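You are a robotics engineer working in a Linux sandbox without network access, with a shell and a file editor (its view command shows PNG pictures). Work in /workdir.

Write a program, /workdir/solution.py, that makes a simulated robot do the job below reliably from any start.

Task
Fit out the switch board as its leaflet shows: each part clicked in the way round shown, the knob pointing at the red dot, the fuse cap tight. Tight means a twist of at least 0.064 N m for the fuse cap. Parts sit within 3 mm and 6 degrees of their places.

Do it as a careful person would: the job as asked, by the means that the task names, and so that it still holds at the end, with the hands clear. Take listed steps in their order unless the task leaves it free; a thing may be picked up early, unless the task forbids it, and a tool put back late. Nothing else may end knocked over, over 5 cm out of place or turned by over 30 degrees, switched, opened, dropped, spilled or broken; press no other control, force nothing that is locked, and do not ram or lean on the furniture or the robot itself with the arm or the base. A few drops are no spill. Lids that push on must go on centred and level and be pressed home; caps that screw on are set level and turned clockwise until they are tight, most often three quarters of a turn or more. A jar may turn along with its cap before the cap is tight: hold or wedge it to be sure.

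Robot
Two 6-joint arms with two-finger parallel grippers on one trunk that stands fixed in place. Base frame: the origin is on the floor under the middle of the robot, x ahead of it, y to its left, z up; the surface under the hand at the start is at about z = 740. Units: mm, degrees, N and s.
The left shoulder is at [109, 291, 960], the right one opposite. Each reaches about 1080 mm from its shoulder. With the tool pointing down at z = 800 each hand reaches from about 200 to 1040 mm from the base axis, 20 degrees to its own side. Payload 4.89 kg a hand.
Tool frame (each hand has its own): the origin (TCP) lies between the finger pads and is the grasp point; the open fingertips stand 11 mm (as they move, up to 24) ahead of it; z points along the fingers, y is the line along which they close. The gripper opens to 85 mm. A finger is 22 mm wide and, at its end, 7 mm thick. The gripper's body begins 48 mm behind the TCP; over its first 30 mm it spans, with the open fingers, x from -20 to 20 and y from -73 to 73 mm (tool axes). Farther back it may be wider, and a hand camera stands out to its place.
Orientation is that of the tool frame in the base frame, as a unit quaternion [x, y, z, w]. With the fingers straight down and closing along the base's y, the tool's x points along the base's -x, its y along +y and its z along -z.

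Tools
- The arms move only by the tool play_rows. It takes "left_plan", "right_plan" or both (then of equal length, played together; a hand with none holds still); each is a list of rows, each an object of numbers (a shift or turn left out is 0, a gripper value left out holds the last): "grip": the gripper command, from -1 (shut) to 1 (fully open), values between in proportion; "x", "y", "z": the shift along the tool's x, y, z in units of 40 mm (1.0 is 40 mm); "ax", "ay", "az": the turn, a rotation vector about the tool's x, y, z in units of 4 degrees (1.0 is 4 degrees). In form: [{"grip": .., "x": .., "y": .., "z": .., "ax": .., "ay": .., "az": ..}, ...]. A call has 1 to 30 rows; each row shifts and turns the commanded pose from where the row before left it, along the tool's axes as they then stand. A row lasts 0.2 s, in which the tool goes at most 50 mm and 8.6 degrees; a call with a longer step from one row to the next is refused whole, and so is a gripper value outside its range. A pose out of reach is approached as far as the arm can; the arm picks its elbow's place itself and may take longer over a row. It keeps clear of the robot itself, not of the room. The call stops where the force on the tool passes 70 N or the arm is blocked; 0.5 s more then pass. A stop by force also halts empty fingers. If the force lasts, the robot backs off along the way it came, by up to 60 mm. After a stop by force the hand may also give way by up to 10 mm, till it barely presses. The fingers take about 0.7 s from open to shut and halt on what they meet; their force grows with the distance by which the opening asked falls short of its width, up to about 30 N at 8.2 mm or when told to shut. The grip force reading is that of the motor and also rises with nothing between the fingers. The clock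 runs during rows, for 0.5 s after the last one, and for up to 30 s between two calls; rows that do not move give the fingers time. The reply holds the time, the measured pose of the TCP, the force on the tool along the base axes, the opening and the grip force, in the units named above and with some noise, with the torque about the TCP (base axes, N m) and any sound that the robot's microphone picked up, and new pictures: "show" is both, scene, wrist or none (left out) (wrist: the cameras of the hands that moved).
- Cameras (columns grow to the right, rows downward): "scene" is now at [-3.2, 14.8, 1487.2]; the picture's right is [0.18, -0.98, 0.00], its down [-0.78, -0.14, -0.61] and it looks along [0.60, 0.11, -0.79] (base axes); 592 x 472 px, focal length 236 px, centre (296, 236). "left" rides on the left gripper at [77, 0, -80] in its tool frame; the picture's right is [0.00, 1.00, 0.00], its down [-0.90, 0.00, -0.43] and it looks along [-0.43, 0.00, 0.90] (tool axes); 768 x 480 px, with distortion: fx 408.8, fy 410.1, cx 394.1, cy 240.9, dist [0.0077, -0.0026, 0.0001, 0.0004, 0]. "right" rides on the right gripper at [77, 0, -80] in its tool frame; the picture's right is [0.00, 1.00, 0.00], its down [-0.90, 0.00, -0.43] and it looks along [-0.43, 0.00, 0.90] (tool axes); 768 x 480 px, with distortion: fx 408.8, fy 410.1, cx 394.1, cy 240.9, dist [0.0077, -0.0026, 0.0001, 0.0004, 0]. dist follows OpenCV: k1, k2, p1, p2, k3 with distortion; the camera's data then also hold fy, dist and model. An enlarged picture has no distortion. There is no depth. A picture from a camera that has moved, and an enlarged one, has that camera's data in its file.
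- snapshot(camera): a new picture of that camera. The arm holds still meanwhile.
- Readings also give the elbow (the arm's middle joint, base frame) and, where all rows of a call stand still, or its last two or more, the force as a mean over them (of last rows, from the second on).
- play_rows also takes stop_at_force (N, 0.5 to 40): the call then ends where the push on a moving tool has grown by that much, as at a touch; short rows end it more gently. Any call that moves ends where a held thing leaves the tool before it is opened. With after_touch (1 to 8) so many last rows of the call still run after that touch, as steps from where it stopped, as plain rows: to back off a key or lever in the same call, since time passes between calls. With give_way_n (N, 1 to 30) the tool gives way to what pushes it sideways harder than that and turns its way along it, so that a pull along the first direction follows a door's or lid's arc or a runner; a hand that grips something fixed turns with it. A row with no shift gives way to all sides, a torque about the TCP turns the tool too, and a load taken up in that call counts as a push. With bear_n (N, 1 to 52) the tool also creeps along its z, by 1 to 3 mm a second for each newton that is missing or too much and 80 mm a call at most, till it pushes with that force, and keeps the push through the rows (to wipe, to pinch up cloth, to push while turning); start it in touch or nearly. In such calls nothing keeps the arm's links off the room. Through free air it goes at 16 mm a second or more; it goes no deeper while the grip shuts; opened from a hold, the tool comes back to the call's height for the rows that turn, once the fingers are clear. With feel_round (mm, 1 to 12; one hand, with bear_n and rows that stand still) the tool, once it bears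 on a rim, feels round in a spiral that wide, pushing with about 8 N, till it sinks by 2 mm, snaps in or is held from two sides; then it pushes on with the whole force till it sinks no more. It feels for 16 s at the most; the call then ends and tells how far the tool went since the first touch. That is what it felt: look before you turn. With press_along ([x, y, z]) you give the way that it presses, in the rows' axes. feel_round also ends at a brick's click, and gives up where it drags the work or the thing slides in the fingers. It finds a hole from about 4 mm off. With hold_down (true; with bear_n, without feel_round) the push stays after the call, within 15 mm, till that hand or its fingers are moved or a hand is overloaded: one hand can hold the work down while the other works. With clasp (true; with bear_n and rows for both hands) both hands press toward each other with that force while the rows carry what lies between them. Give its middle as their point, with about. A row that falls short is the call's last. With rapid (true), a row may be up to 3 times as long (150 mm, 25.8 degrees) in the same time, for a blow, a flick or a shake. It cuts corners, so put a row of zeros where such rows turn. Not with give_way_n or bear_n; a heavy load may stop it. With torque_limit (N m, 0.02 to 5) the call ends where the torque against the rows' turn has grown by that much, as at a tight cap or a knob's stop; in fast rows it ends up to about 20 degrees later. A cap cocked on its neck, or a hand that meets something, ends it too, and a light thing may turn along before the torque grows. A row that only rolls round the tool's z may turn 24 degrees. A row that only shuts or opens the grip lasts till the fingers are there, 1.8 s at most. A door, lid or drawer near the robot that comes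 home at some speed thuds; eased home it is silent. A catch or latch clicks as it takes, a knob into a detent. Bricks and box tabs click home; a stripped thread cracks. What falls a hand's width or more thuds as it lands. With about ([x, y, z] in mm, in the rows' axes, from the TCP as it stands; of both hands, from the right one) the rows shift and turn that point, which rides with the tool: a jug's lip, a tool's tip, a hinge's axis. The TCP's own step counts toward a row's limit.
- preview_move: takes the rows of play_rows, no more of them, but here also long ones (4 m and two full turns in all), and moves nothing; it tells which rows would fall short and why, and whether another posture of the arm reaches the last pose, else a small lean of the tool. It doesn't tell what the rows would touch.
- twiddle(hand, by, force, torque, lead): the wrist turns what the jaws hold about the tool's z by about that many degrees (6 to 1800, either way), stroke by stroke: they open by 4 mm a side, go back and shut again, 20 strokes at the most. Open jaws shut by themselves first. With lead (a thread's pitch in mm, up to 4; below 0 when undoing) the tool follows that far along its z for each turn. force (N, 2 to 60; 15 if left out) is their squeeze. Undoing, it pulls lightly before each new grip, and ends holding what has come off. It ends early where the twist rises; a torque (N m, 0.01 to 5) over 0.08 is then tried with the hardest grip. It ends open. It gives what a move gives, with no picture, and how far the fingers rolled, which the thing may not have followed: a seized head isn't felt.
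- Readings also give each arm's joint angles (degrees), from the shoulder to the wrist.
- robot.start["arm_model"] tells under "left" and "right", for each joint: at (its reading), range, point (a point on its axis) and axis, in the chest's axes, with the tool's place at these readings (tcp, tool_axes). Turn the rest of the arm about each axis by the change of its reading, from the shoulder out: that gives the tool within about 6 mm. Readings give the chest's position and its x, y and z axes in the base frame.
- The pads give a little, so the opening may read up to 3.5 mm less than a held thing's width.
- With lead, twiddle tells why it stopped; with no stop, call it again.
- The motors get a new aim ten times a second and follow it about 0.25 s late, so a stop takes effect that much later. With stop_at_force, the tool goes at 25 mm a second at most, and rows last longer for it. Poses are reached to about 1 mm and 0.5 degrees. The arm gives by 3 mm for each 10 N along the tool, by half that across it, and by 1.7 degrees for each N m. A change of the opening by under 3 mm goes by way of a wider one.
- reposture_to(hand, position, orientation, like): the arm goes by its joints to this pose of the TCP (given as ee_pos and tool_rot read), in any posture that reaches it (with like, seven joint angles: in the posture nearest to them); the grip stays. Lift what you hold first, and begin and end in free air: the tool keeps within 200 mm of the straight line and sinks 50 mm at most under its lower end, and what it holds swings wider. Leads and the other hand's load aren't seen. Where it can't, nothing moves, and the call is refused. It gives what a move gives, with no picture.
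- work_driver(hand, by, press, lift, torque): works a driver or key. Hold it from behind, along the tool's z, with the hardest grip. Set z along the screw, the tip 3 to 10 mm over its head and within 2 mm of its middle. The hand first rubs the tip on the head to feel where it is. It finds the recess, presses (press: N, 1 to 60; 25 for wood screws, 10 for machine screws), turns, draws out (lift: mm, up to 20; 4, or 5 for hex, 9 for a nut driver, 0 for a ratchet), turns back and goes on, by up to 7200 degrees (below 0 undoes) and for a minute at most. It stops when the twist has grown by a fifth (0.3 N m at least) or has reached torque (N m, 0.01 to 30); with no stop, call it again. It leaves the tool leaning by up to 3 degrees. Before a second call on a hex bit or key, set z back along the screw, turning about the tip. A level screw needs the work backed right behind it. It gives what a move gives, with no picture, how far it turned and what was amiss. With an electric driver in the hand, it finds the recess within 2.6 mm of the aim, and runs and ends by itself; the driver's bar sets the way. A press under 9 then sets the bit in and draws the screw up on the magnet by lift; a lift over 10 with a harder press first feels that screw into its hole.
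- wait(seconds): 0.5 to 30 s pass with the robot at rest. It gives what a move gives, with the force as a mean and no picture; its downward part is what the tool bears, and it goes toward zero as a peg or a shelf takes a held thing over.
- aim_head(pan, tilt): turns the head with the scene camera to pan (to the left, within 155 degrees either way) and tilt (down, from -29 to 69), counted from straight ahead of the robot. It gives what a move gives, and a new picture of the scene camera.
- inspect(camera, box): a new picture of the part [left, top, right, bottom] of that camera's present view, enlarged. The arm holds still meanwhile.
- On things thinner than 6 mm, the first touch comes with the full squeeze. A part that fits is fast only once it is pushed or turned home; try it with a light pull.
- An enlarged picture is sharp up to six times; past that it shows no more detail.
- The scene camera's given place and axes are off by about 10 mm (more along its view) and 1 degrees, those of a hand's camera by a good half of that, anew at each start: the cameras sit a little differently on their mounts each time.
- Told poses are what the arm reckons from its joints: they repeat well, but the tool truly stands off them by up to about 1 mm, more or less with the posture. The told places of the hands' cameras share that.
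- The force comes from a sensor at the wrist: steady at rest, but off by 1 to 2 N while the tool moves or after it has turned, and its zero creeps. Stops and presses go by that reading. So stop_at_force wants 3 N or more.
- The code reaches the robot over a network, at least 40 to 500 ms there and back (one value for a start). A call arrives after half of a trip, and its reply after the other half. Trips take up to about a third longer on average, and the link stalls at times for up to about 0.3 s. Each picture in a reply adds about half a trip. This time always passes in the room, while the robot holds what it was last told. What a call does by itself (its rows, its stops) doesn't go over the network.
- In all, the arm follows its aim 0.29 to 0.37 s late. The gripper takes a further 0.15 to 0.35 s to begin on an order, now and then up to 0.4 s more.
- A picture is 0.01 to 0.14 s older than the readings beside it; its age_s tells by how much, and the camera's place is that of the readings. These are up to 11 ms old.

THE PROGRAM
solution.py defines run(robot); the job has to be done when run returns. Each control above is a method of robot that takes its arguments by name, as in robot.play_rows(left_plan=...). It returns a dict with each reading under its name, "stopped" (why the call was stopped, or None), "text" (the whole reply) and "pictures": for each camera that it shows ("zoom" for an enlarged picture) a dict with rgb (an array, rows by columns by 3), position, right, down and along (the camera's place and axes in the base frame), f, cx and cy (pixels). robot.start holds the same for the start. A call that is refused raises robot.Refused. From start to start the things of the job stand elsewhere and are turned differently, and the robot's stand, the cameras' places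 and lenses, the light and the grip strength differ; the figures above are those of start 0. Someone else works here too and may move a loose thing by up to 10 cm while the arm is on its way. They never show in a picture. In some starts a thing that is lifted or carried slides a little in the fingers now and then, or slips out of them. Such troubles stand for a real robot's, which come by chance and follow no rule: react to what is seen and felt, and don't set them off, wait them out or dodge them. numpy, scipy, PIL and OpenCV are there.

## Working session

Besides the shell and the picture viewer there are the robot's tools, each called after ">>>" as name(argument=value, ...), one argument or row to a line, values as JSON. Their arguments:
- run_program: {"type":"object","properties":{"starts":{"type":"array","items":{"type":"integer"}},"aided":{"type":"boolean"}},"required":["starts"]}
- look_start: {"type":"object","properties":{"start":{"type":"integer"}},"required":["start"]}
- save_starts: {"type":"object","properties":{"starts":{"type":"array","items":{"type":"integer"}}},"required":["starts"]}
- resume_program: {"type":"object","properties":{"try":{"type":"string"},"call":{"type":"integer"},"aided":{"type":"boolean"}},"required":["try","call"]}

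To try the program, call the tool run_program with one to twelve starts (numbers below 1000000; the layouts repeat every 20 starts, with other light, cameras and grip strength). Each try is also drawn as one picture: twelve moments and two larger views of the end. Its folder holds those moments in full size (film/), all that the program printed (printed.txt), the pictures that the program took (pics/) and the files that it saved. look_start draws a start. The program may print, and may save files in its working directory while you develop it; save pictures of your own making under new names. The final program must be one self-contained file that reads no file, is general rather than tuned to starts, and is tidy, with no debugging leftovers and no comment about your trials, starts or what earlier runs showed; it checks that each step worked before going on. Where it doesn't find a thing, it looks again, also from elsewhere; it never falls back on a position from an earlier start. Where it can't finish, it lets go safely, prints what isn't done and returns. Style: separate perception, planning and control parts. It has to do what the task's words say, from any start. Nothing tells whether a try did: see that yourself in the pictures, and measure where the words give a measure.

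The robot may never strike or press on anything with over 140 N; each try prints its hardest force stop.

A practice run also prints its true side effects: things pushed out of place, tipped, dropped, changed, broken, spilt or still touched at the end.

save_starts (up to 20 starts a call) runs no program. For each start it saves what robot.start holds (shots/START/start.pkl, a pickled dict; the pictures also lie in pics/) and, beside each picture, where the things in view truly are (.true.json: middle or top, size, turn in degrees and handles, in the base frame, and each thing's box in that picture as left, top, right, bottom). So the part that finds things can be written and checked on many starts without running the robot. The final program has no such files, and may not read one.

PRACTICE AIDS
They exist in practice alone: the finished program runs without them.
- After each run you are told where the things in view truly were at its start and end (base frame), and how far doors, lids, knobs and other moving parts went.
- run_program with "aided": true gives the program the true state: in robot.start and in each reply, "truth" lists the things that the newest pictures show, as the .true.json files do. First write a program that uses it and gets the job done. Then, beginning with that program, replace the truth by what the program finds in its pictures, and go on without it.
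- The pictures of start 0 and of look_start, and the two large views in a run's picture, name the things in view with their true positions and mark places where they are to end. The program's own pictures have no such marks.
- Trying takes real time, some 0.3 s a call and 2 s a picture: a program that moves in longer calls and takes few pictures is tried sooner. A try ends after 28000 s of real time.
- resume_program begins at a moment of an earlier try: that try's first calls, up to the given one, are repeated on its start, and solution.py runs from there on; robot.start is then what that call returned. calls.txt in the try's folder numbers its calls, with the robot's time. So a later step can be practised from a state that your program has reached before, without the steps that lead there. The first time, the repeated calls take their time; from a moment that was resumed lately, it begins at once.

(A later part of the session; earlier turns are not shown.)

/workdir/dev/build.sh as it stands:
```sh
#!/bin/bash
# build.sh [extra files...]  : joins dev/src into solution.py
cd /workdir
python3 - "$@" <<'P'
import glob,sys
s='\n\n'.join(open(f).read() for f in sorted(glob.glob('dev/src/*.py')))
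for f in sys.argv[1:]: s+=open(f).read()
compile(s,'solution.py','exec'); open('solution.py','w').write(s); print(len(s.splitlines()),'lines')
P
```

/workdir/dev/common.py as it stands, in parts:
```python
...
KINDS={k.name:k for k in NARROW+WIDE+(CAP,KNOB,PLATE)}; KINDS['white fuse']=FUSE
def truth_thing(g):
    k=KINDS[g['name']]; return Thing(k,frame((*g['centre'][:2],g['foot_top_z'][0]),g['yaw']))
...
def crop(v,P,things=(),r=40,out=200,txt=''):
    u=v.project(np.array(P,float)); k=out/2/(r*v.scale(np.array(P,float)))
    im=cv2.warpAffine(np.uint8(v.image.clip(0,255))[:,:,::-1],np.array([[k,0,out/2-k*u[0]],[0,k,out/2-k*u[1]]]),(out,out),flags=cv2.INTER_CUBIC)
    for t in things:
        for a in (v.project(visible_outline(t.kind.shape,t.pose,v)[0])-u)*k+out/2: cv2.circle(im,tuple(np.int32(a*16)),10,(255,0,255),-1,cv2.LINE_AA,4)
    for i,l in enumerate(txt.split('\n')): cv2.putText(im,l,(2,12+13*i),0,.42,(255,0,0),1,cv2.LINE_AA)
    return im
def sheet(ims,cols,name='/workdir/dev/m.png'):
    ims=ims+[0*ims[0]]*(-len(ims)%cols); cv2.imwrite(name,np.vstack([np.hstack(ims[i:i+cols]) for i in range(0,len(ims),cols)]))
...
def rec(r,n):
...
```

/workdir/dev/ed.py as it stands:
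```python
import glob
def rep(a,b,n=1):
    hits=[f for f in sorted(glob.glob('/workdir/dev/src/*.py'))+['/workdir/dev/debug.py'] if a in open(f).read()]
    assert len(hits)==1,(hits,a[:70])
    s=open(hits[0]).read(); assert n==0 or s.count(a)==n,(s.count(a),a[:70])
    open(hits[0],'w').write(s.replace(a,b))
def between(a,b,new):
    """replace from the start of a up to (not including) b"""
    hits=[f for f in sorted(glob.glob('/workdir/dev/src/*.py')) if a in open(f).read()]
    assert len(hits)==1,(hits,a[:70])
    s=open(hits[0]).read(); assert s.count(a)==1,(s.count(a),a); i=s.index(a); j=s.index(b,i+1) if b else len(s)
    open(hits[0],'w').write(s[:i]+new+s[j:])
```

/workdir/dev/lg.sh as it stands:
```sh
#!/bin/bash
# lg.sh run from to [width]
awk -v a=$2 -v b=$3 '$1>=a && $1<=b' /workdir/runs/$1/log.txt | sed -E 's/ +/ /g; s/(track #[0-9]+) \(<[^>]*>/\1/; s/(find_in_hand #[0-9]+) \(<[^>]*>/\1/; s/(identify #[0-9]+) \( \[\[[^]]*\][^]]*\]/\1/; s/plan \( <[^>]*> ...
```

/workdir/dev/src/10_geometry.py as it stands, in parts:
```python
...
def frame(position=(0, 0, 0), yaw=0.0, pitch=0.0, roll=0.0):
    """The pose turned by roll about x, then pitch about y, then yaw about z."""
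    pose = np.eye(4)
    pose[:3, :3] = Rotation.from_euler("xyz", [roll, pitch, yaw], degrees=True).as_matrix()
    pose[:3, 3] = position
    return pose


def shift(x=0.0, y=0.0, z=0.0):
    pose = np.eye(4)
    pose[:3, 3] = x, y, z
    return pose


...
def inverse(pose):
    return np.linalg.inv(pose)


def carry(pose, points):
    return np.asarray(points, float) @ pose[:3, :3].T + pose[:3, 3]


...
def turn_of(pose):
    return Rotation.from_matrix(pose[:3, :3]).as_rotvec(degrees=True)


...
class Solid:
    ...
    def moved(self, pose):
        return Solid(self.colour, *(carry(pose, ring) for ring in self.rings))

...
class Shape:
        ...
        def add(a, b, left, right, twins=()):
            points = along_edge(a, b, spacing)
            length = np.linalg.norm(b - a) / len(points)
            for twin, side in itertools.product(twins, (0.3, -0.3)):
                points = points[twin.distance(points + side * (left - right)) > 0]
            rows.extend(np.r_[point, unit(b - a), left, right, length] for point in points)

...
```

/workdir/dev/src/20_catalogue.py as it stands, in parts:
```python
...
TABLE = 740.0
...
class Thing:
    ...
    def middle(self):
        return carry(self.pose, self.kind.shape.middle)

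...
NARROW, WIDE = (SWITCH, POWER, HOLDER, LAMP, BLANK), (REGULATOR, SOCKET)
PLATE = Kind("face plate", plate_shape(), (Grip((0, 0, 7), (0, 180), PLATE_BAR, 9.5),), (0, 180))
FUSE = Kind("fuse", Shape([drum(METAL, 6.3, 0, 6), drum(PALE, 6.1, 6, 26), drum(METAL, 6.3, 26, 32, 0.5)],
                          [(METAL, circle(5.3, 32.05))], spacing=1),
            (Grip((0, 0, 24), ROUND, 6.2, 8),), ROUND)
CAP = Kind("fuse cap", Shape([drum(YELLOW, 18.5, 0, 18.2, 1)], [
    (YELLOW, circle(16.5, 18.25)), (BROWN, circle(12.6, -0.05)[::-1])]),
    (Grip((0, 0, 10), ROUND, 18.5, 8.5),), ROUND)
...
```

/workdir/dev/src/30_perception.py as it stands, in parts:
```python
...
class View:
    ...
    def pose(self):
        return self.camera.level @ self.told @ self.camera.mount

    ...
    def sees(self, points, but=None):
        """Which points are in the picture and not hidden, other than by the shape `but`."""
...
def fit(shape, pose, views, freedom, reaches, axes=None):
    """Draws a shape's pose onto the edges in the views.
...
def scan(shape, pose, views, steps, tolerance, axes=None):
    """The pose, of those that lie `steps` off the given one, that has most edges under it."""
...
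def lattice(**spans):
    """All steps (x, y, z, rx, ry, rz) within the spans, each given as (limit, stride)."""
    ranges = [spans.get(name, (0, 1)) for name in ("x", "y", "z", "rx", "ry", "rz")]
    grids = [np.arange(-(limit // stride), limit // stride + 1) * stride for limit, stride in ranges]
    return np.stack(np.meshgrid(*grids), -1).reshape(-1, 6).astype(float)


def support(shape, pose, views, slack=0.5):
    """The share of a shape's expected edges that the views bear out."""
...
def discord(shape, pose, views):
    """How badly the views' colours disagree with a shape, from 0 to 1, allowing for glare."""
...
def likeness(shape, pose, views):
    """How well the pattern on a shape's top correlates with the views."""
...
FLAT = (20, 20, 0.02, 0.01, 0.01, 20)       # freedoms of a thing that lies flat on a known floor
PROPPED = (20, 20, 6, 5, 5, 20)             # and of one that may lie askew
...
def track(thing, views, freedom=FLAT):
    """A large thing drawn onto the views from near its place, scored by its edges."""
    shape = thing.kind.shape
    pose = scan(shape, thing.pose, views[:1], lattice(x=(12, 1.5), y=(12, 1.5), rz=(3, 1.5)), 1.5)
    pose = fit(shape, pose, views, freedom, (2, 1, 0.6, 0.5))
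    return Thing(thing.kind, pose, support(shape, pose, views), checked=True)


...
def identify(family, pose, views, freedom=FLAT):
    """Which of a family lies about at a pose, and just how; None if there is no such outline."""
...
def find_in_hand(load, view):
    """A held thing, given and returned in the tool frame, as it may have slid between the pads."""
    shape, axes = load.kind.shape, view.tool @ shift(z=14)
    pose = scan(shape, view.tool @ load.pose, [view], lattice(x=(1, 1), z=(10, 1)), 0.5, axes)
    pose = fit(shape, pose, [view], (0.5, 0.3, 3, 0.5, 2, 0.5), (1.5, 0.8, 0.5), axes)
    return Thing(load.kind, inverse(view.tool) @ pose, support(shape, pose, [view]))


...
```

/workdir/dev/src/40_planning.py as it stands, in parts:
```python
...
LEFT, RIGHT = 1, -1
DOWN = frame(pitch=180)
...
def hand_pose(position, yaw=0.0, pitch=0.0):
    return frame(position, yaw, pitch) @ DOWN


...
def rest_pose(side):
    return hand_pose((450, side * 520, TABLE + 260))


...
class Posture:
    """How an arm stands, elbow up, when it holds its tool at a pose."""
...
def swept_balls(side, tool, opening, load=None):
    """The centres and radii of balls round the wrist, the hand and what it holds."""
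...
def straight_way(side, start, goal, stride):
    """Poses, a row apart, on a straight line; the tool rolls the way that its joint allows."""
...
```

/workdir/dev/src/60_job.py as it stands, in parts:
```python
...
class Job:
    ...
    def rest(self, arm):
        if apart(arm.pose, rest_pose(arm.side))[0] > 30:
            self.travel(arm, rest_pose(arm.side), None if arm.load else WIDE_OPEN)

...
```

View /workdir/dev/m.png

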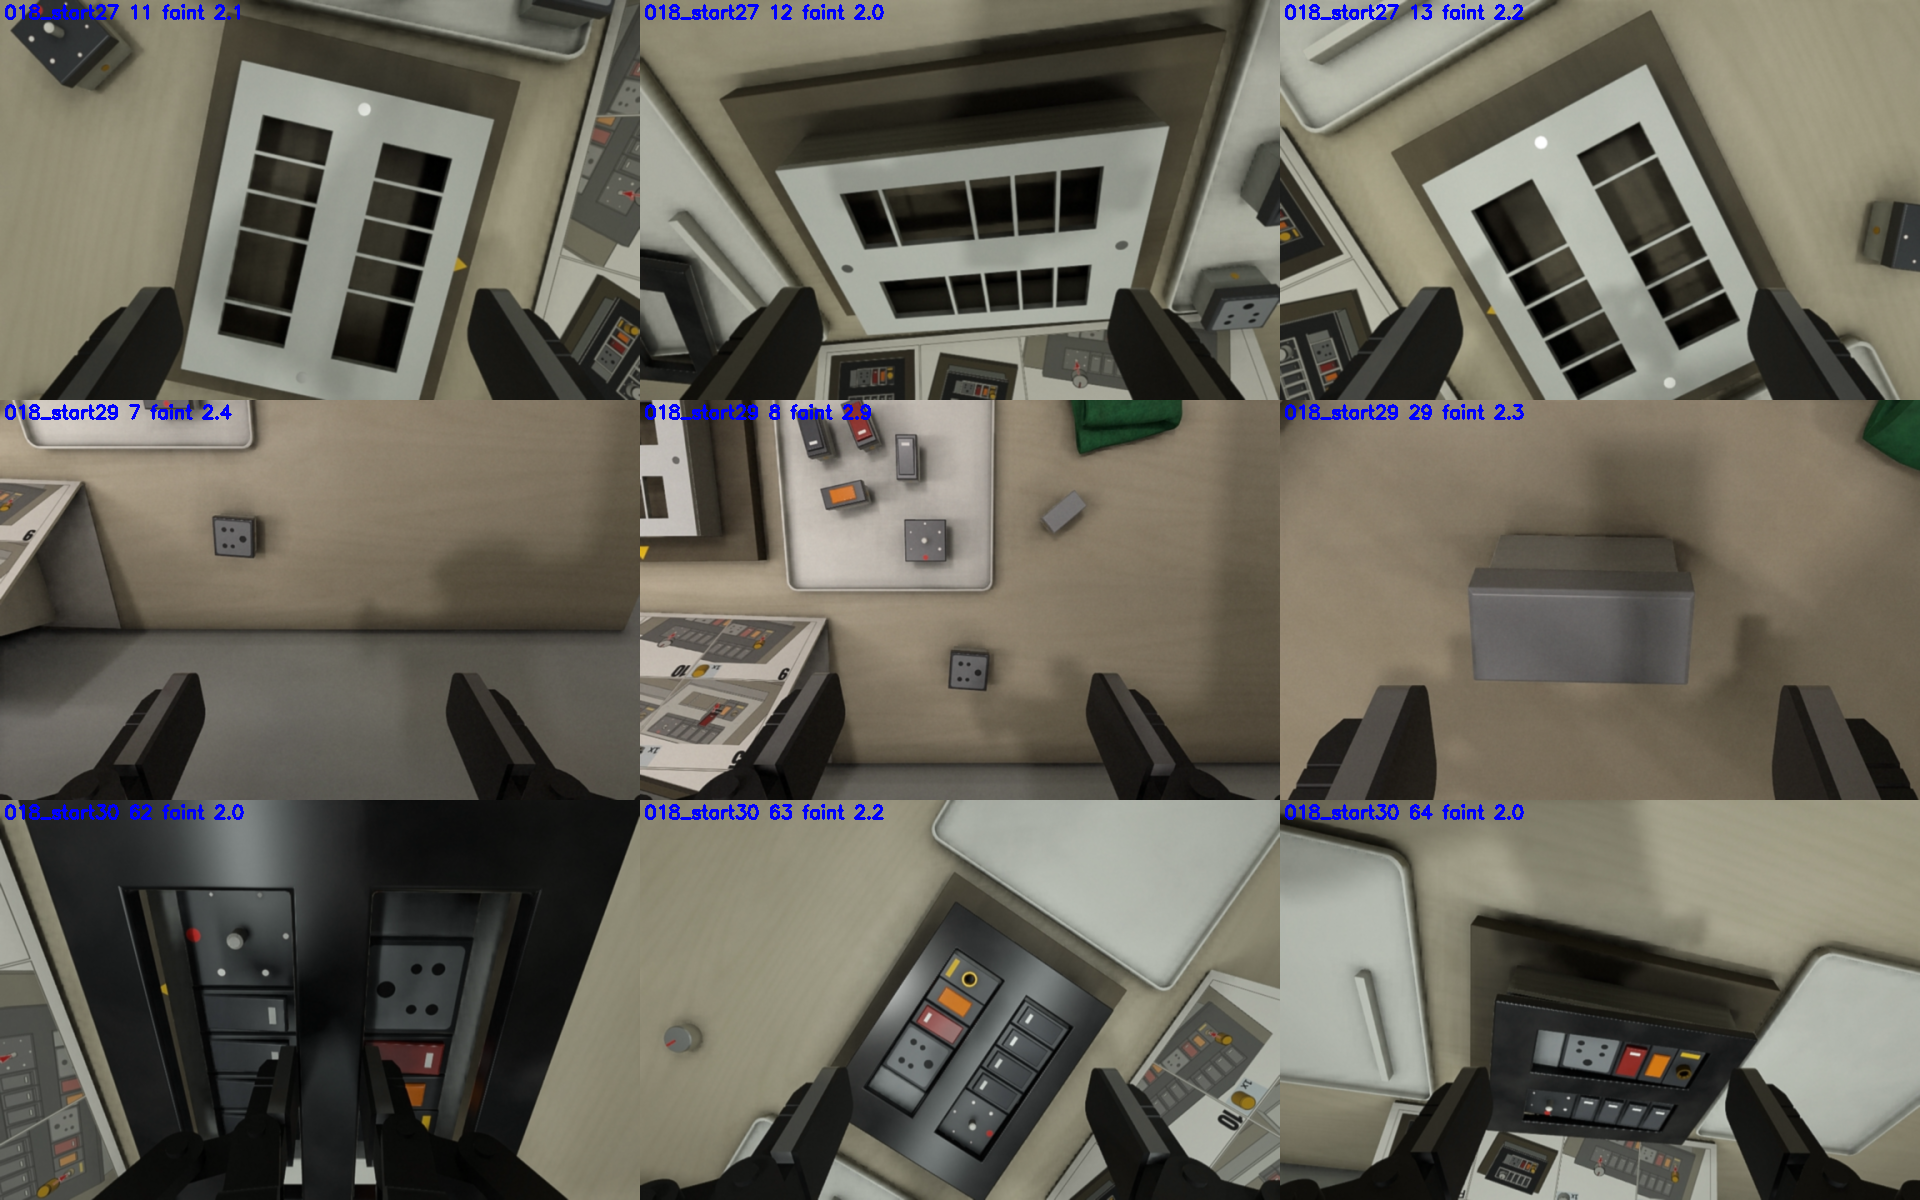

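```bash
cd /workdir && cat > dev/t10.py <<'P'
exec(open('/workdir/dev/common.py').read())
def offsets(views):
    out=[]
    for v in views:
        ds=[]
        for g in v.truth:
            if g['name'] in KINDS and KINDS[g['name']] in NARROW+WIDE and not g['tilt']:
                t=truth_thing(g)
                if not v.sees(t.middle[None])[0]: continue
                p=scan(t.kind.shape,t.pose,[v],lattice(x=(8,1),y=(8,1)),.8); p=fit(t.kind.shape,p,[v],FLAT,(1.5,1))
                if support(t.kind.shape,p,[v])>.6: ds.append(p[:2,3]-t.pose[:2,3])
        if len(ds)>1: out.append(f'v{v.idx}{np.median(ds,0).round(1)}')
    return ' '.join(out)
if __name__=='__main__':
  for r in sys.argv[1:]:
    sc,views=rec(r,6)[:2]
    print(r,offsets(views))
P
python3 dev/t10.py 017_start21 018_start2{0,2,3,4,5,9} 018_start30
```

```text
017_start21 v1[2.  0.7] v6[ 0.9 -0.2] v7[ 0.2 -0.8] v8[-0.5 -0.9] v9[-0.3  0.6] v10[0.3 0.7]
018_start20 v6[-0.6  0.5] v8[0.2 0.8] v9[0.4 0.4] v10[-0.  -0.3]
018_start22 v1[0.7 1.6] v6[-1.  -0.7] v8[-0.8 -1.4] v9[-0.6 -0.7] v10[-2.  -0.8]
018_start23 v1[-0.3  0.8] v6[ 0.9 -1. ] v8[ 0.5 -0.8] v9[ 0.5 -0.2] v10[ 0.5 -0.3]
018_start24 v1[0.3 0.4] v2[0.1 0.7] v6[ 3.  -0.6] v7[ 2.2 -2.5] v8[ 0.4 -1.3] v9[0.  0.4] v10[1.2 1.7]
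018_start25 v1[2.1 0.6] v6[1.2 0.1] v7[ 0.9 -0.6] v8[ 0.3 -0. ] v9[-0.2  0.8] v10[0.8 0.9]
018_start29 v1[-1.2  0.6] v5[-1.5  0.4] v6[4.  0.9] v8[ 1.5 -1.5] v9[1.8 1.8] v10[3.3 1.6]
018_start30 v6[0.7 1.2] v7[ 0.6 -0.2] v8[-0.2  0.4] v9[-0.2  2.3] v10[0.5 2.1]
```

```bash
cd /workdir && ls runs/018_start30/rec_04*; cat > /tmp/a.py <<'P'
exec(open('/workdir/dev/common.py').read())
r='018_start30'
sc,views=rec(r,43)[:2]
for v in views: v.covers=[]
b=sc.board
p=fit(PLATE.shape,b.pose@shift(z=63),views,PROPPED,(4,2,1,.6))
pl=Thing(PLATE,p)
for v in views: v.covers=[pl]
b2=track(b,views)
d=inverse(b2.pose)@p
print(d[:3,3],turn_of(d),b2.score,[g for g in views[0].truth if 'plate' in g['name']])
for v in views: v.covers=[]
ims=[crop(v,carry(b2.pose,(x,0,64)),[],r=70,out=640) for v in views[::2] for x in (-45,45)]
sheet(ims,2)
P
python3 /tmp/a.py
```

```text
runs/018_start30/rec_040_track.pkl
runs/018_start30/rec_041_find_in_hand.pkl
runs/018_start30/rec_042_track.pkl
runs/018_start30/rec_043_find_parts.pkl
runs/018_start30/rec_044_find_parts.pkl
runs/018_start30/rec_045_find_parts.pkl
runs/018_start30/rec_046_find_parts.pkl
[-1.5   0.36 61.42] [ 0.02 -3.35 -0.4 ] 0.77498990567241 [{'name': 'face plate', 'centre': [778.0, 75.0, 807.0], 'size': [200.0, 160.0, 9.0], 'yaw': -91.0, 'tilt': 4, 'foot_top_z': [796.0, 818.0]}]
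```

View /workdir/dev/m.png

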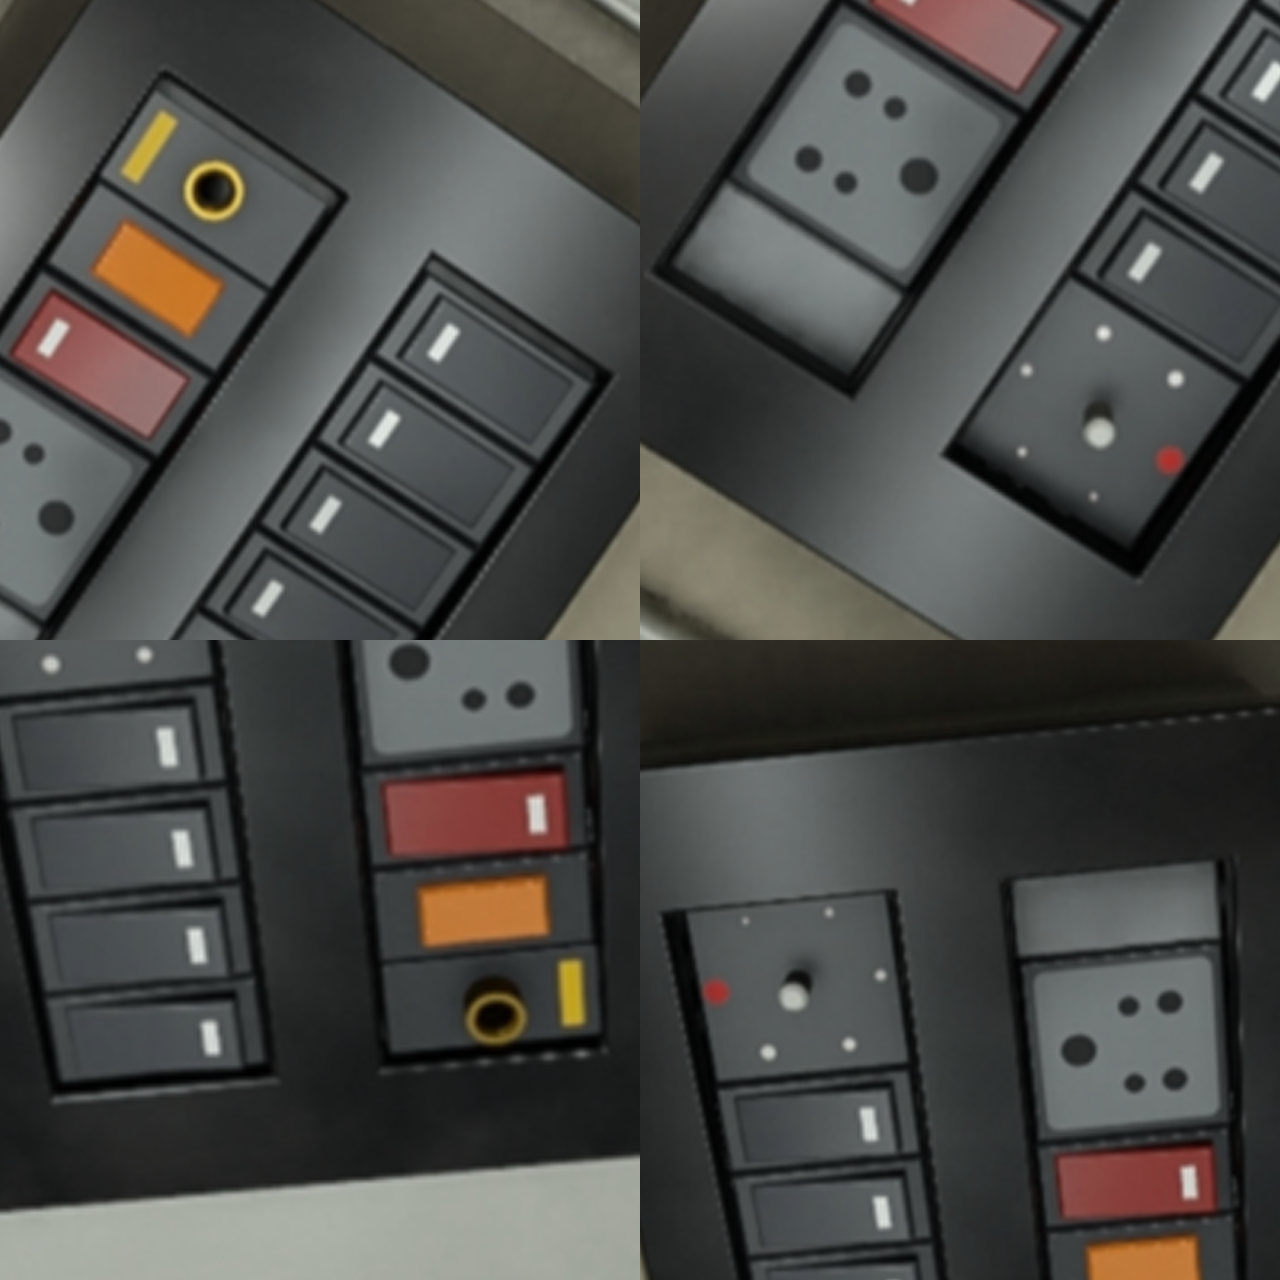

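```bash
cd /workdir && dev/lg.sh 018_start29 132 136 260 | grep -v find_parts;  dev/lg.sh 018_start30 329 330 260| grep -v find_parts; dev/lg.sh 018_start20 203 203 ; grep -h "press_home" runs/018*/log.txt | awk '{k=$6 $7; v[k]=v[k] " " $9} END{for(k in v) print k, v[k]}'; grep -h " 6) ->" runs/018*/log.txt | sed -E 's/.*-> (True|False) at \[([^]]*)\].*/\2/' | awk '{printf "%s ", $3-3}'
```

```text
 133 311.4 identify #20 (v42)) -> <blank module [ 462.8 -493.4 776. ] y-186.5 t180.0 s0.45> TRUE fuse cap d[-16.2 -1.4 7. ] y173.0 t0 
 133 311.4 plan -> (T(c19.7 s-1 w40.0 o52.0 [[ 451.1 -492.1 785.3] y-6.5 t30.0] [[ 316.4 -168.1 761.6] y90.0 t62.0]) False) cpu4.4
 133 311.4 plan -> (T(c19.7 s-1 w40.0 o52.0 [[ 451.1 -492.1 785.3] y-6.5 t30.0] [[ 316.4 -168.1 761.6] y90.0 t62.0]) False) cpu4.3
 134 323.8 ! play_rows ["right hand out of reach, approached as far as the arm can: row 13 (row 13: the arm would meet the robot's body; short by 21.0 mm and 0.0 degrees)"]
 135 325.0 ! play_rows ["right hand out of reach, approached as far as the arm can: row 2 (row 2: the arm would meet the robot's body; short by 21.0 mm and 0.0 degrees)"]
 136 326.1 ! play_rows ["right hand out of reach, approached as far as the arm can: row 2 (row 2: the arm would meet the robot's body; short by 21.0 mm and 0.0 degrees)"]
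 136 326.1 SETBACK the right arm finds no way
 136 326.1 >> recover ()
 329 728.2 plan -> (T(c2.4 s1 w23.6 o35.6 [[ 270. -310. 773.6] y-90.3 t4.1] [[778.5 72.6 837.3] y-91.0 t0.0]) True) 
 330 742.4 ! play_rows ['left hand out of reach, approached as far as the arm can: row 16 (row 16: the arm would meet the other arm; short by 19.0 mm and 2.0 degrees)']
 203 402.0 press_home ( L blank module) -> 0.07 
 203 402.0 >> fit_part ( socket module)
 203 402.0 SETBACK the fingers cannot get at the fan regulator
 203 402.0 >> recover ()
fuse)->      
faceplate)  0.50 0.13 0.15 -0.39 0.23 6.31
blankmodule)  0.07 -0.03 -0.39 -0.05 0.09 0.23
indicatorlamp)  -0.22 -0.15 -0.16 -0.35 0.12 -0.63
fuseholder)  0.08 -0.15 0.01 -0.13 0.11 -0.33
lightswitch)  -1.39 -1.57 -1.53 -1.60 -1.58 -1.49 -1.61 -1.52 -1.22 -1.13 -1.53 -1.52 -1.83 -1.60 -1.29 -1.51 -1.39 -1.16 -1.25 -1.03 -1.49 -1.49 -1.30 -1.47 -1.46 -1.46 -1.36
fusecap)  0.44
socketmodule)  0.08 0.08 -0.19 -0.04 0.18 -0.10
powerswitch)  -1.15 -1.63 -1.58 -1.25 -1.10 -1.50
fanregulator)  -0.36 -0.14 -0.57 -0.21 -0.34 -0.25
5.1 18.5 5.2 5.6 1.3 5.3 5 12.6 5.9 4.9 9.6 23.4 8.4 2.7 5.3 2.8 4.7 12.7 6.2 6.7 3.9 6.1 4.4 4.6 6 4.8 7.9 8.2 2.4 5.5 4.5 5.9 5.6 5.8 19.7 4.8 6 20.5 7.1 4.6 19.1 20 10.1 8.7 2.2 6 4.4 5.7 6.1 6.2 13.5 5 20.5 19.3 6.1 6.1 6.1 5.6 14.3 8.7 1.7 5.6 1.7 10.7 4.7 5.2 19.3 14.4 4.8 8.3 5.2 5.7 4.5 13.1 23.1 1.5 5.7 12.5 6.2 4.8 13.2 6.5 6.4 4.9 19.3 19.4 19.3 6.1 20.4 11.4 
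```

```bash
cd /workdir && cat > solution.py <<'P'
import numpy as np
def run(robot):
    def P(rows,**k):
        r=robot.play_rows(right_plan=rows,**k)
        print(r['right_ee_pos'],r['right_contact_force'],[l for l in r['text'].split('\n') if l.startswith(('heard','stopped'))]); return r
    P([{'z':.3}])
    for k in range(2):
        P([{'z':2.5/40}]*10,stop_at_force=5)
        a=np.arange(27)*2*np.pi/7; r=np.linspace(.5,3,27)
        pts=np.vstack([[0,0,0],[0,0,2.5],np.c_[r*np.cos(a),r*np.sin(a),0*a+2.5],[0,0,0]])
        rows=[dict(x=d[0]/40,y=d[1]/40,z=d[2]/40) for d in np.diff(pts,axis=0)]
        for i in range(0,29,6): P(rows[i:i+6])
    P([{'z':2.5/40}]*4,stop_at_force=15)
    P([{'z':-.5}]*3,show='wrist')
P
dev/lg.sh 018_start23 212 214;  dev/lg.sh 018_start24 315 317; for r in 23 24; do grep "identify" runs/018_start$r/log.txt | tail -4 | cut -c1-220; done
```

```text
 212 366.9 press_home ( L blank module) -> -0.39 
 212 366.9 >> fit_part ( socket module)
 212 366.9 plan -> (T(c0.9 s1 w45.0 o57.0 [[551. -38. 778.9] y-106.4 t0.0] [[670. -11.4 831.5] y90.3 t0.0]) True) 
 214 369.7 identify #36 (v46)) -> None 
 214 369.7 SETBACK the socket module is not where it was seen
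 214 369.7 >> recover ()
 315 629.7 press_home ( R fuse) -> -0.27 
 315 629.7 >> fit_part ( fuse cap)
 315 629.7 plan -> (T(c0.9 s-1 w18.5 o30.5 [[ 543.8 -430.3 765.6] y76.3 t0.0] [[725.5 7.7 837.3] y109.0 t0.0]) True) cpu2.3
 317 636.6 identify #50 (v77)) -> <fuse cap [ 544.1 -430.9 740. ] y-26.2 t0.0 s0.29> TRUE fuse cap d[ 0.1 -0.9 0.1] y-92.0 t0 
 317 636.6 SETBACK the fuse cap is not where it was seen
 317 636.6 >> recover ()
 214  369.7 identify #36 ( [[551. -38. 740.] y73.6 t180.0] (v46)) -> None  
 223  384.3 identify #38 ( [[542.  -89.1 740. ] y73.8 t180.0] (v50)) -> <socket module [541.9 -88.3 740. ] y73.7 t0.0 s1.11> TRUE socket module d[-0.1  0.7  0. ] y74.0 t0 
 260  449.8 identify #44 ( [[ 579.4 -285.3  744. ] y-84.3 t180.0] (v55)) -> <fuse [ 578.  -285.3  744. ] y-96.7 t0.0 s0.51> TRUE white fuse d[-1.  -0.3 -0. ] y-84.0 t0 
 278  482.8 identify #47 ( [[ 551.9 -339.6  744. ] y2.1 t180.0] (v58)) -> <fuse cap [ 551.4 -340.4  744. ] y-43.3 t0.0 s0.59> TRUE fuse cap d[-0.6 -0.4  0.1] y53.0 t0 
 297  599.0 identify #46 ( [[ 632.2 -325.5  744. ] y-89.8 t180.0] (v73)) -> <fuse [ 633. -325.  744.] y-83.1 t0.0 s0.52> TRUE white fuse d[-0.  0. -0.] y-90.0 t0 
 299  602.0 identify #47 ( [[ 633. -325.  744.] y-83.1 t180.0] (v74)) -> <fuse [ 633.1 -324.8  744. ] y-82.9 t0.0 s0.54> TRUE white fuse d[ 0.1  0.2 -0. ] y-90.0 t0 
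 317  636.6 identify #50 ( [[ 543.8 -430.3  740. ] y1.3 t180.0] (v77)) -> <fuse cap [ 544.1 -430.9  740. ] y-26.2 t0.0 s0.29> TRUE fuse cap d[ 0.1 -0.9  0.1] y-92.0 t0 
 326  658.0 identify #52 ( [[ 543.7 -430.5  740. ] y2.3 t180.0] (v81)) -> <fuse cap [ 544. -431.  740.] y26.0 t0.0 s0.49> TRUE fuse cap d[-0.  -1.   0.1] y-92.0 t0 
```

>>> resume_program(
  try="018_start30",
  call=274,
)

```text
start 30: the program ran to its end; ended at 651 s after 15 calls; force stops 0; side effects: none; picture: runs/019_start30/film.png
truly, at the start (base frame, mm): mounting panel middle [778.0, 73.0, 768.0], turned -91.0 degrees; white fuse middle [685.0, -228.0, 760.0], turned -90.0 degrees; light switch middle [677.0, 421.0, 762.0], turned -168.0 degrees; light switch middle [687.0, 345.0, 762.0], turned 10.0 degrees; light switch middle [774.0, 367.0, 762.0], turned -90.0 degrees; light switch middle [774.0, 260.0, 762.0], turned -90.0 degrees; fan regulator middle [954.0, 387.0, 760.0], turned -117.0 degrees; fuse holder middle [711.0, 280.0, 763.0], turned -41.0 degrees; indicator lamp middle [514.0, 236.0, 757.0], turned -12.0 degrees; power switch middle [774.0, 313.0, 762.0], turned -90.0 degrees; socket module middle [862.0, 405.0, 760.0], turned 81.0 degrees; blank module middle [800.0, 434.0, 760.0], turned 75.0 degrees; fuse cap middle [506.0, -253.0, 749.0], turned 127.0 degrees; face plate middle [820.0, -228.0, 760.0], turned -90.0 degrees; regulator knob middle [536.0, -79.0, 747.0], turned 153.0 degrees; white parts tray middle [778.0, 340.0, 747.0], turned -90.0 degrees
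truly, at the end (base frame, mm): mounting panel middle [778.0, 73.0, 768.0], turned -91.0 degrees; light switch middle [813.0, 61.0, 793.0], turned -91.0 degrees; light switch middle [813.0, 83.0, 793.0], turned -90.0 degrees; light switch middle [814.0, 106.0, 793.0], turned -91.0 degrees; light switch middle [814.0, 128.0, 793.0], turned -91.0 degrees; fan regulator middle [812.0, 27.0, 795.0], turned -91.0 degrees; fuse holder middle [743.0, 129.0, 794.0], turned -91.0 degrees; indicator lamp middle [744.0, 107.0, 792.0], turned -91.0 degrees; power switch middle [743.0, 84.0, 793.0], turned -91.0 degrees; socket module middle [743.0, 50.0, 791.0], turned -91.0 degrees; blank module middle [743.0, 17.0, 791.0], turned 89.0 degrees; face plate middle [778.0, 76.0, 807.0], turned -91.0 degrees; regulator knob middle [536.0, -79.0, 747.0], turned 153.0 degrees; switch board leaflet middle [1040.0, 57.0, 873.0], turned -90.0 degrees; white parts tray middle [778.0, 340.0, 747.0], turned -90.0 degrees; white parts tray middle [780.0, -228.0, 749.0], turned -90.0 degrees
[778.6, 72.5, 842.9] [0.2, -0.1, 0.0] []
[778.3, 72.4, 836.9] [0.4, 0.4, 1.2] ["stopped in row 5 (right hand): the force on the tool changed by as much as was asked; the commanded pose now lies on the row's line, as far along as the tool got"]
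[778.3, 72.7, 836.8] [-0.5, -2.0, 5.9] []
[778.6, 73.2, 836.8] [1.5, -1.4, 5.1] []
[778.0, 72.4, 836.9] [1.7, -0.8, 4.6] []
[778.3, 71.3, 836.7] [3.1, 0.5, 4.3] []
[778.5, 73.1, 836.8] [0.1, 1.4, 1.1] []
[778.4, 72.8, 836.8] [0.4, 0.9, 0.6] ["stopped in row 3 (right hand): the force on the tool changed by as much as was asked; the commanded pose now lies on the row's line, as far along as the tool got"]
[779.0, 73.4, 836.7] [-2.6, -2.0, 5.7] []
[778.6, 72.8, 836.8] [1.6, -1.4, 5.3] []
[778.0, 72.8, 836.8] [1.8, -1.4, 5.1] []
[778.3, 71.3, 837.0] [2.6, 0.5, 5.0] []
[778.2, 73.0, 836.8] [0.4, 0.9, 1.6] []
[778.2, 72.9, 836.8] [0.0, 0.3, 1.6] ["stopped in row 4 (right hand): the force on the tool changed by as much as was asked; the commanded pose now lies on the row's line, as far along as the tool got"]
[778.7, 72.4, 896.1] [0.0, 0.7, 0.1] []
```

```bash
cd /workdir && cat > solution.py <<'P'
import numpy as np
def run(robot):
    def P(rows,**k):
        r=robot.play_rows(right_plan=rows,**k)
        print(r['right_ee_pos'],r['right_contact_force'],[l[:30] for l in r['text'].split('\n') if l.startswith(('heard','stopped'))]); return r
    P([{'z':.3}])
    P([{'z':2.5/40}]*10,stop_at_force=5)
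    P([{'z':3/40}])
    for k in range(8): P([{'x':.75/40}]*2)
    P([{'z':-5/40}])
    P([{'z':2.5/40}]*7,stop_at_force=15)
    P([{'z':-.5}]*3,show='wrist')
P
```

```text
(no output)
```

>>> resume_program(
  try="018_start30",
  call=274,
)

```text
start 30: the program ran to its end; ended at 642 s after 14 calls; force stops 0; side effects: none; picture: runs/020_start30/film.png
truly, at the start (base frame, mm): mounting panel middle [778.0, 73.0, 768.0], turned -91.0 degrees; white fuse middle [685.0, -228.0, 760.0], turned -90.0 degrees; light switch middle [677.0, 421.0, 762.0], turned -168.0 degrees; light switch middle [687.0, 345.0, 762.0], turned 10.0 degrees; light switch middle [774.0, 367.0, 762.0], turned -90.0 degrees; light switch middle [774.0, 260.0, 762.0], turned -90.0 degrees; fan regulator middle [954.0, 387.0, 760.0], turned -117.0 degrees; fuse holder middle [711.0, 280.0, 763.0], turned -41.0 degrees; indicator lamp middle [514.0, 236.0, 757.0], turned -12.0 degrees; power switch middle [774.0, 313.0, 762.0], turned -90.0 degrees; socket module middle [862.0, 405.0, 760.0], turned 81.0 degrees; blank module middle [800.0, 434.0, 760.0], turned 75.0 degrees; fuse cap middle [506.0, -253.0, 749.0], turned 127.0 degrees; face plate middle [820.0, -228.0, 760.0], turned -90.0 degrees; regulator knob middle [536.0, -79.0, 747.0], turned 153.0 degrees; white parts tray middle [778.0, 340.0, 747.0], turned -90.0 degrees
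truly, at the end (base frame, mm): mounting panel middle [778.0, 73.0, 768.0], turned -91.0 degrees; light switch middle [813.0, 61.0, 793.0], turned -91.0 degrees; light switch middle [813.0, 83.0, 793.0], turned -90.0 degrees; light switch middle [814.0, 106.0, 793.0], turned -91.0 degrees; light switch middle [814.0, 128.0, 793.0], turned -91.0 degrees; fan regulator middle [812.0, 27.0, 795.0], turned -91.0 degrees; fuse holder middle [743.0, 129.0, 794.0], turned -91.0 degrees; indicator lamp middle [744.0, 107.0, 792.0], turned -91.0 degrees; power switch middle [743.0, 84.0, 793.0], turned -90.0 degrees; socket module middle [743.0, 50.0, 791.0], turned -91.0 degrees; blank module middle [743.0, 17.0, 791.0], turned 89.0 degrees; fuse cap middle [506.0, -253.0, 749.0], turned 127.0 degrees; face plate middle [778.0, 73.0, 801.0], turned -90.0 degrees; regulator knob middle [536.0, -79.0, 747.0], turned 153.0 degrees; switch board leaflet middle [1040.0, 57.0, 873.0], turned -90.0 degrees; white parts tray middle [778.0, 340.0, 747.0], turned -90.0 degrees
[778.6, 72.5, 842.9] [0.2, -0.1, 0.0] []
[778.3, 72.4, 836.9] [0.4, 0.4, 1.2] ['stopped in row 5 (right hand):']
[778.2, 72.4, 836.9] [-1.2, -0.3, 5.2] []
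[778.2, 72.3, 836.9] [-0.8, 2.2, 5.0] []
[778.8, 69.4, 834.0] [-0.1, 0.4, -0.5] []
[779.0, 67.8, 834.0] [0.1, 0.2, -0.3] []
[778.2, 66.1, 833.6] [0.1, 0.4, -0.3] []
[778.1, 64.3, 833.4] [0.2, 0.5, -0.3] []
[778.0, 62.9, 833.5] [0.0, 0.5, -0.4] []
[778.2, 61.1, 833.4] [0.1, 0.2, -0.3] []
[778.4, 60.0, 833.7] [0.0, 0.5, -0.4] []
[778.5, 60.3, 838.7] [0.1, 0.4, -0.4] []
[778.4, 60.3, 830.3] [-0.3, -0.3, 1.8] ['heard: snap', 'stopped in row 7 (right hand):']
[778.4, 59.3, 890.0] [-0.3, -0.2, -0.1] []
```

```bash
cd /workdir && cat >> dev/common.py <<'P'
def recs(pattern,word,name=''):
    """(run, number, log line) of the recorded calls"""
    for d in sorted(glob.glob(f'/workdir/runs/{pattern}')):
        for l in open(d+'/log.txt'):
            m=re.search(word+r' #(\d+)',l)
            if m and re.search(name,l): yield d.split('/')[-1],int(m[1]),l
P
cat > /tmp/a.py <<'P'
exec(open('/workdir/dev/common.py').read())
ims=[]
for nm in ('TRUE fuse cap','TRUE white fuse'):
  k=0
  for r,n,l in recs('018*','identify',nm):
    fam,pose,views=rec(r,n)[:3]
    t=identify(fam,pose,views); s=t.kind.shape
    if k<5 and t.kind in(CAP,FUSE): k+=1; ims.append(crop(views[0],t.middle,[t],r=22,out=320,txt=f'{r} s{support(s,t.pose,views):.2f} d{discord(s,t.pose,views):.2f} l{likeness(s,t.pose,views):.2f}'))
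  seen=set()
  for r,n,l in recs('018*','find_in_hand',nm):
    if r in seen: continue
    seen.add(r)
    load,v=rec(r,n); t=find_in_hand(load,v).moved(v.tool); s=t.kind.shape; views=[v]
    ims.append(crop(v,t.middle,[t],r=22,out=320,txt=f'{r} s{support(s,t.pose,views):.2f} d{discord(s,t.pose,views):.2f} l{likeness(s,t.pose,views):.2f}'))
sheet(ims,5)
P
python3 /tmp/a.py
```

```text
(no output)
```

View /workdir/dev/m.png

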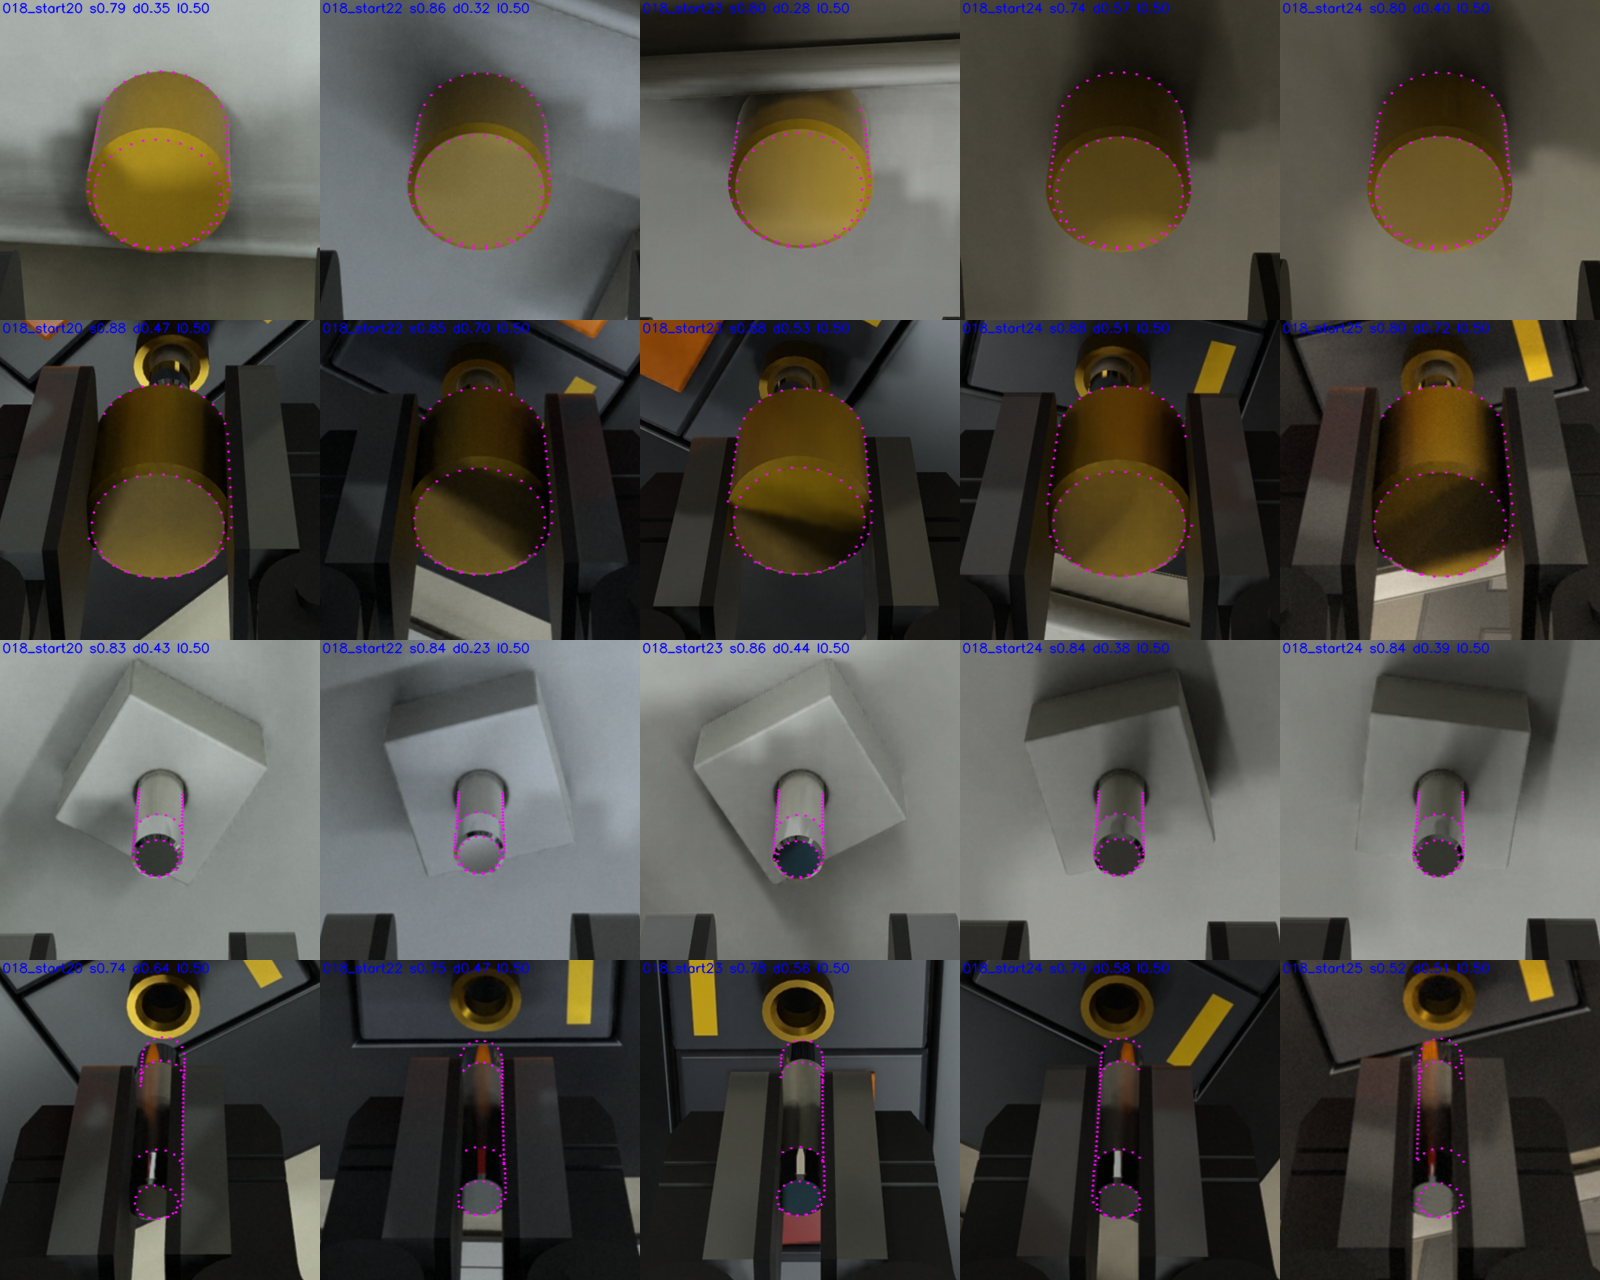

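```bash
cd /workdir && python3 - <<'P'
exec(open('dev/ed.py').read())
rep("hand_pose((450, side * 520, TABLE + 260))","hand_pose((380, side * 640, TABLE + 260), side * 30)")
P
cat > /tmp/probe.py <<'P'

def run(robot):
    import pickle
    job=Job(robot); rng=np.random.default_rng(0); out=[]
    for a in job.arms.values(): job.rest(a)
    for side in (LEFT,RIGHT):
        a=job.arms[side]; n=0
        while n<350:
            tool=frame((rng.uniform(230,900),-side*rng.uniform(-700,600),rng.choice([775,880])),rng.uniform(-180,180),rng.choice([0,0,0,15,-15,30,-30,45,-45,60,-60]))@DOWN
            c,r=swept_balls(side,tool,50)
            if not Posture(side,tool).easy or (c[:,2]-r).min()<741: continue
            n+=1
            way=straight_way(side,a.pose,tool,45); way=way[::-2][::-1]
            t=robot.preview_move(**{a.name+'_plan':a.rows(way)})['text']
            out.append((side,tool,len(way),t))
    pickle.dump(out,open('prev.pkl','wb'))
P
dev/build.sh /tmp/probe.py
```

```text
1752 lines
```

>>> run_program(
  starts=[21],
  aided=true,
)

```text
start 21: the program ran to its end; ended at 174 s after 702 calls; force stops 0; side effects: none; picture: runs/021_start21/film.png
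truly, at the start (base frame, mm): mounting panel middle [677.0, 6.0, 768.0], turned -93.0 degrees; white fuse middle [583.0, -275.0, 760.0], turned -90.0 degrees; light switch middle [395.0, 264.0, 758.0], turned -169.0 degrees; light switch middle [590.0, 263.0, 762.0], turned -90.0 degrees; light switch middle [674.0, 317.0, 762.0], turned -90.0 degrees; light switch middle [661.0, 217.0, 762.0], turned -19.0 degrees; fan regulator middle [791.0, 377.0, 764.0], turned -7.0 degrees; fuse holder middle [509.0, 139.0, 759.0], turned -76.0 degrees; indicator lamp middle [612.0, 445.0, 757.0], turned -98.0 degrees; power switch middle [739.0, 302.0, 762.0], turned 100.0 degrees; socket module middle [584.0, 349.0, 760.0], turned 71.0 degrees; blank module middle [461.0, 268.0, 756.0], turned 67.0 degrees; fuse cap middle [564.0, -310.0, 753.0], turned -166.0 degrees; face plate middle [718.0, -275.0, 760.0], turned -90.0 degrees; regulator knob middle [446.0, -124.0, 747.0], turned 41.0 degrees; white parts tray middle [678.0, -275.0, 749.0], turned -90.0 degrees
truly, at the end (base frame, mm): mounting panel middle [677.0, 6.0, 768.0], turned -93.0 degrees; light switch middle [395.0, 264.0, 758.0], turned -169.0 degrees; light switch middle [590.0, 263.0, 762.0], turned -90.0 degrees; light switch middle [674.0, 317.0, 762.0], turned -90.0 degrees; light switch middle [661.0, 217.0, 762.0], turned -19.0 degrees; fan regulator middle [791.0, 377.0, 764.0], turned -7.0 degrees; fuse holder middle [509.0, 139.0, 759.0], turned -76.0 degrees; indicator lamp middle [612.0, 445.0, 757.0], turned -98.0 degrees; power switch middle [739.0, 302.0, 762.0], turned 100.0 degrees; socket module middle [584.0, 349.0, 760.0], turned 71.0 degrees; blank module middle [461.0, 268.0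, 756.0], turned 67.0 degrees; face plate middle [718.0, -275.0, 760.0], turned -90.0 degrees; regulator knob middle [446.0, -124.0, 747.0], turned 41.0 degrees; green duster middle [598.0, 554.0, 753.0], its own corners [[552.0, 494.0, 746.0], [565.0, 502.0, 753.0], [539.0, 519.0, 747.0], [595.0, 487.0, 753.0]], 29% lying open; yellow cloth middle [618.0, -552.0, 759.0], its own corners [[715.0, -626.0, 741.0], [671.0, -531.0, 741.0], [505.0, -461.0, 741.0], [644.0, -548.0, 787.0]], 27% lying open
```

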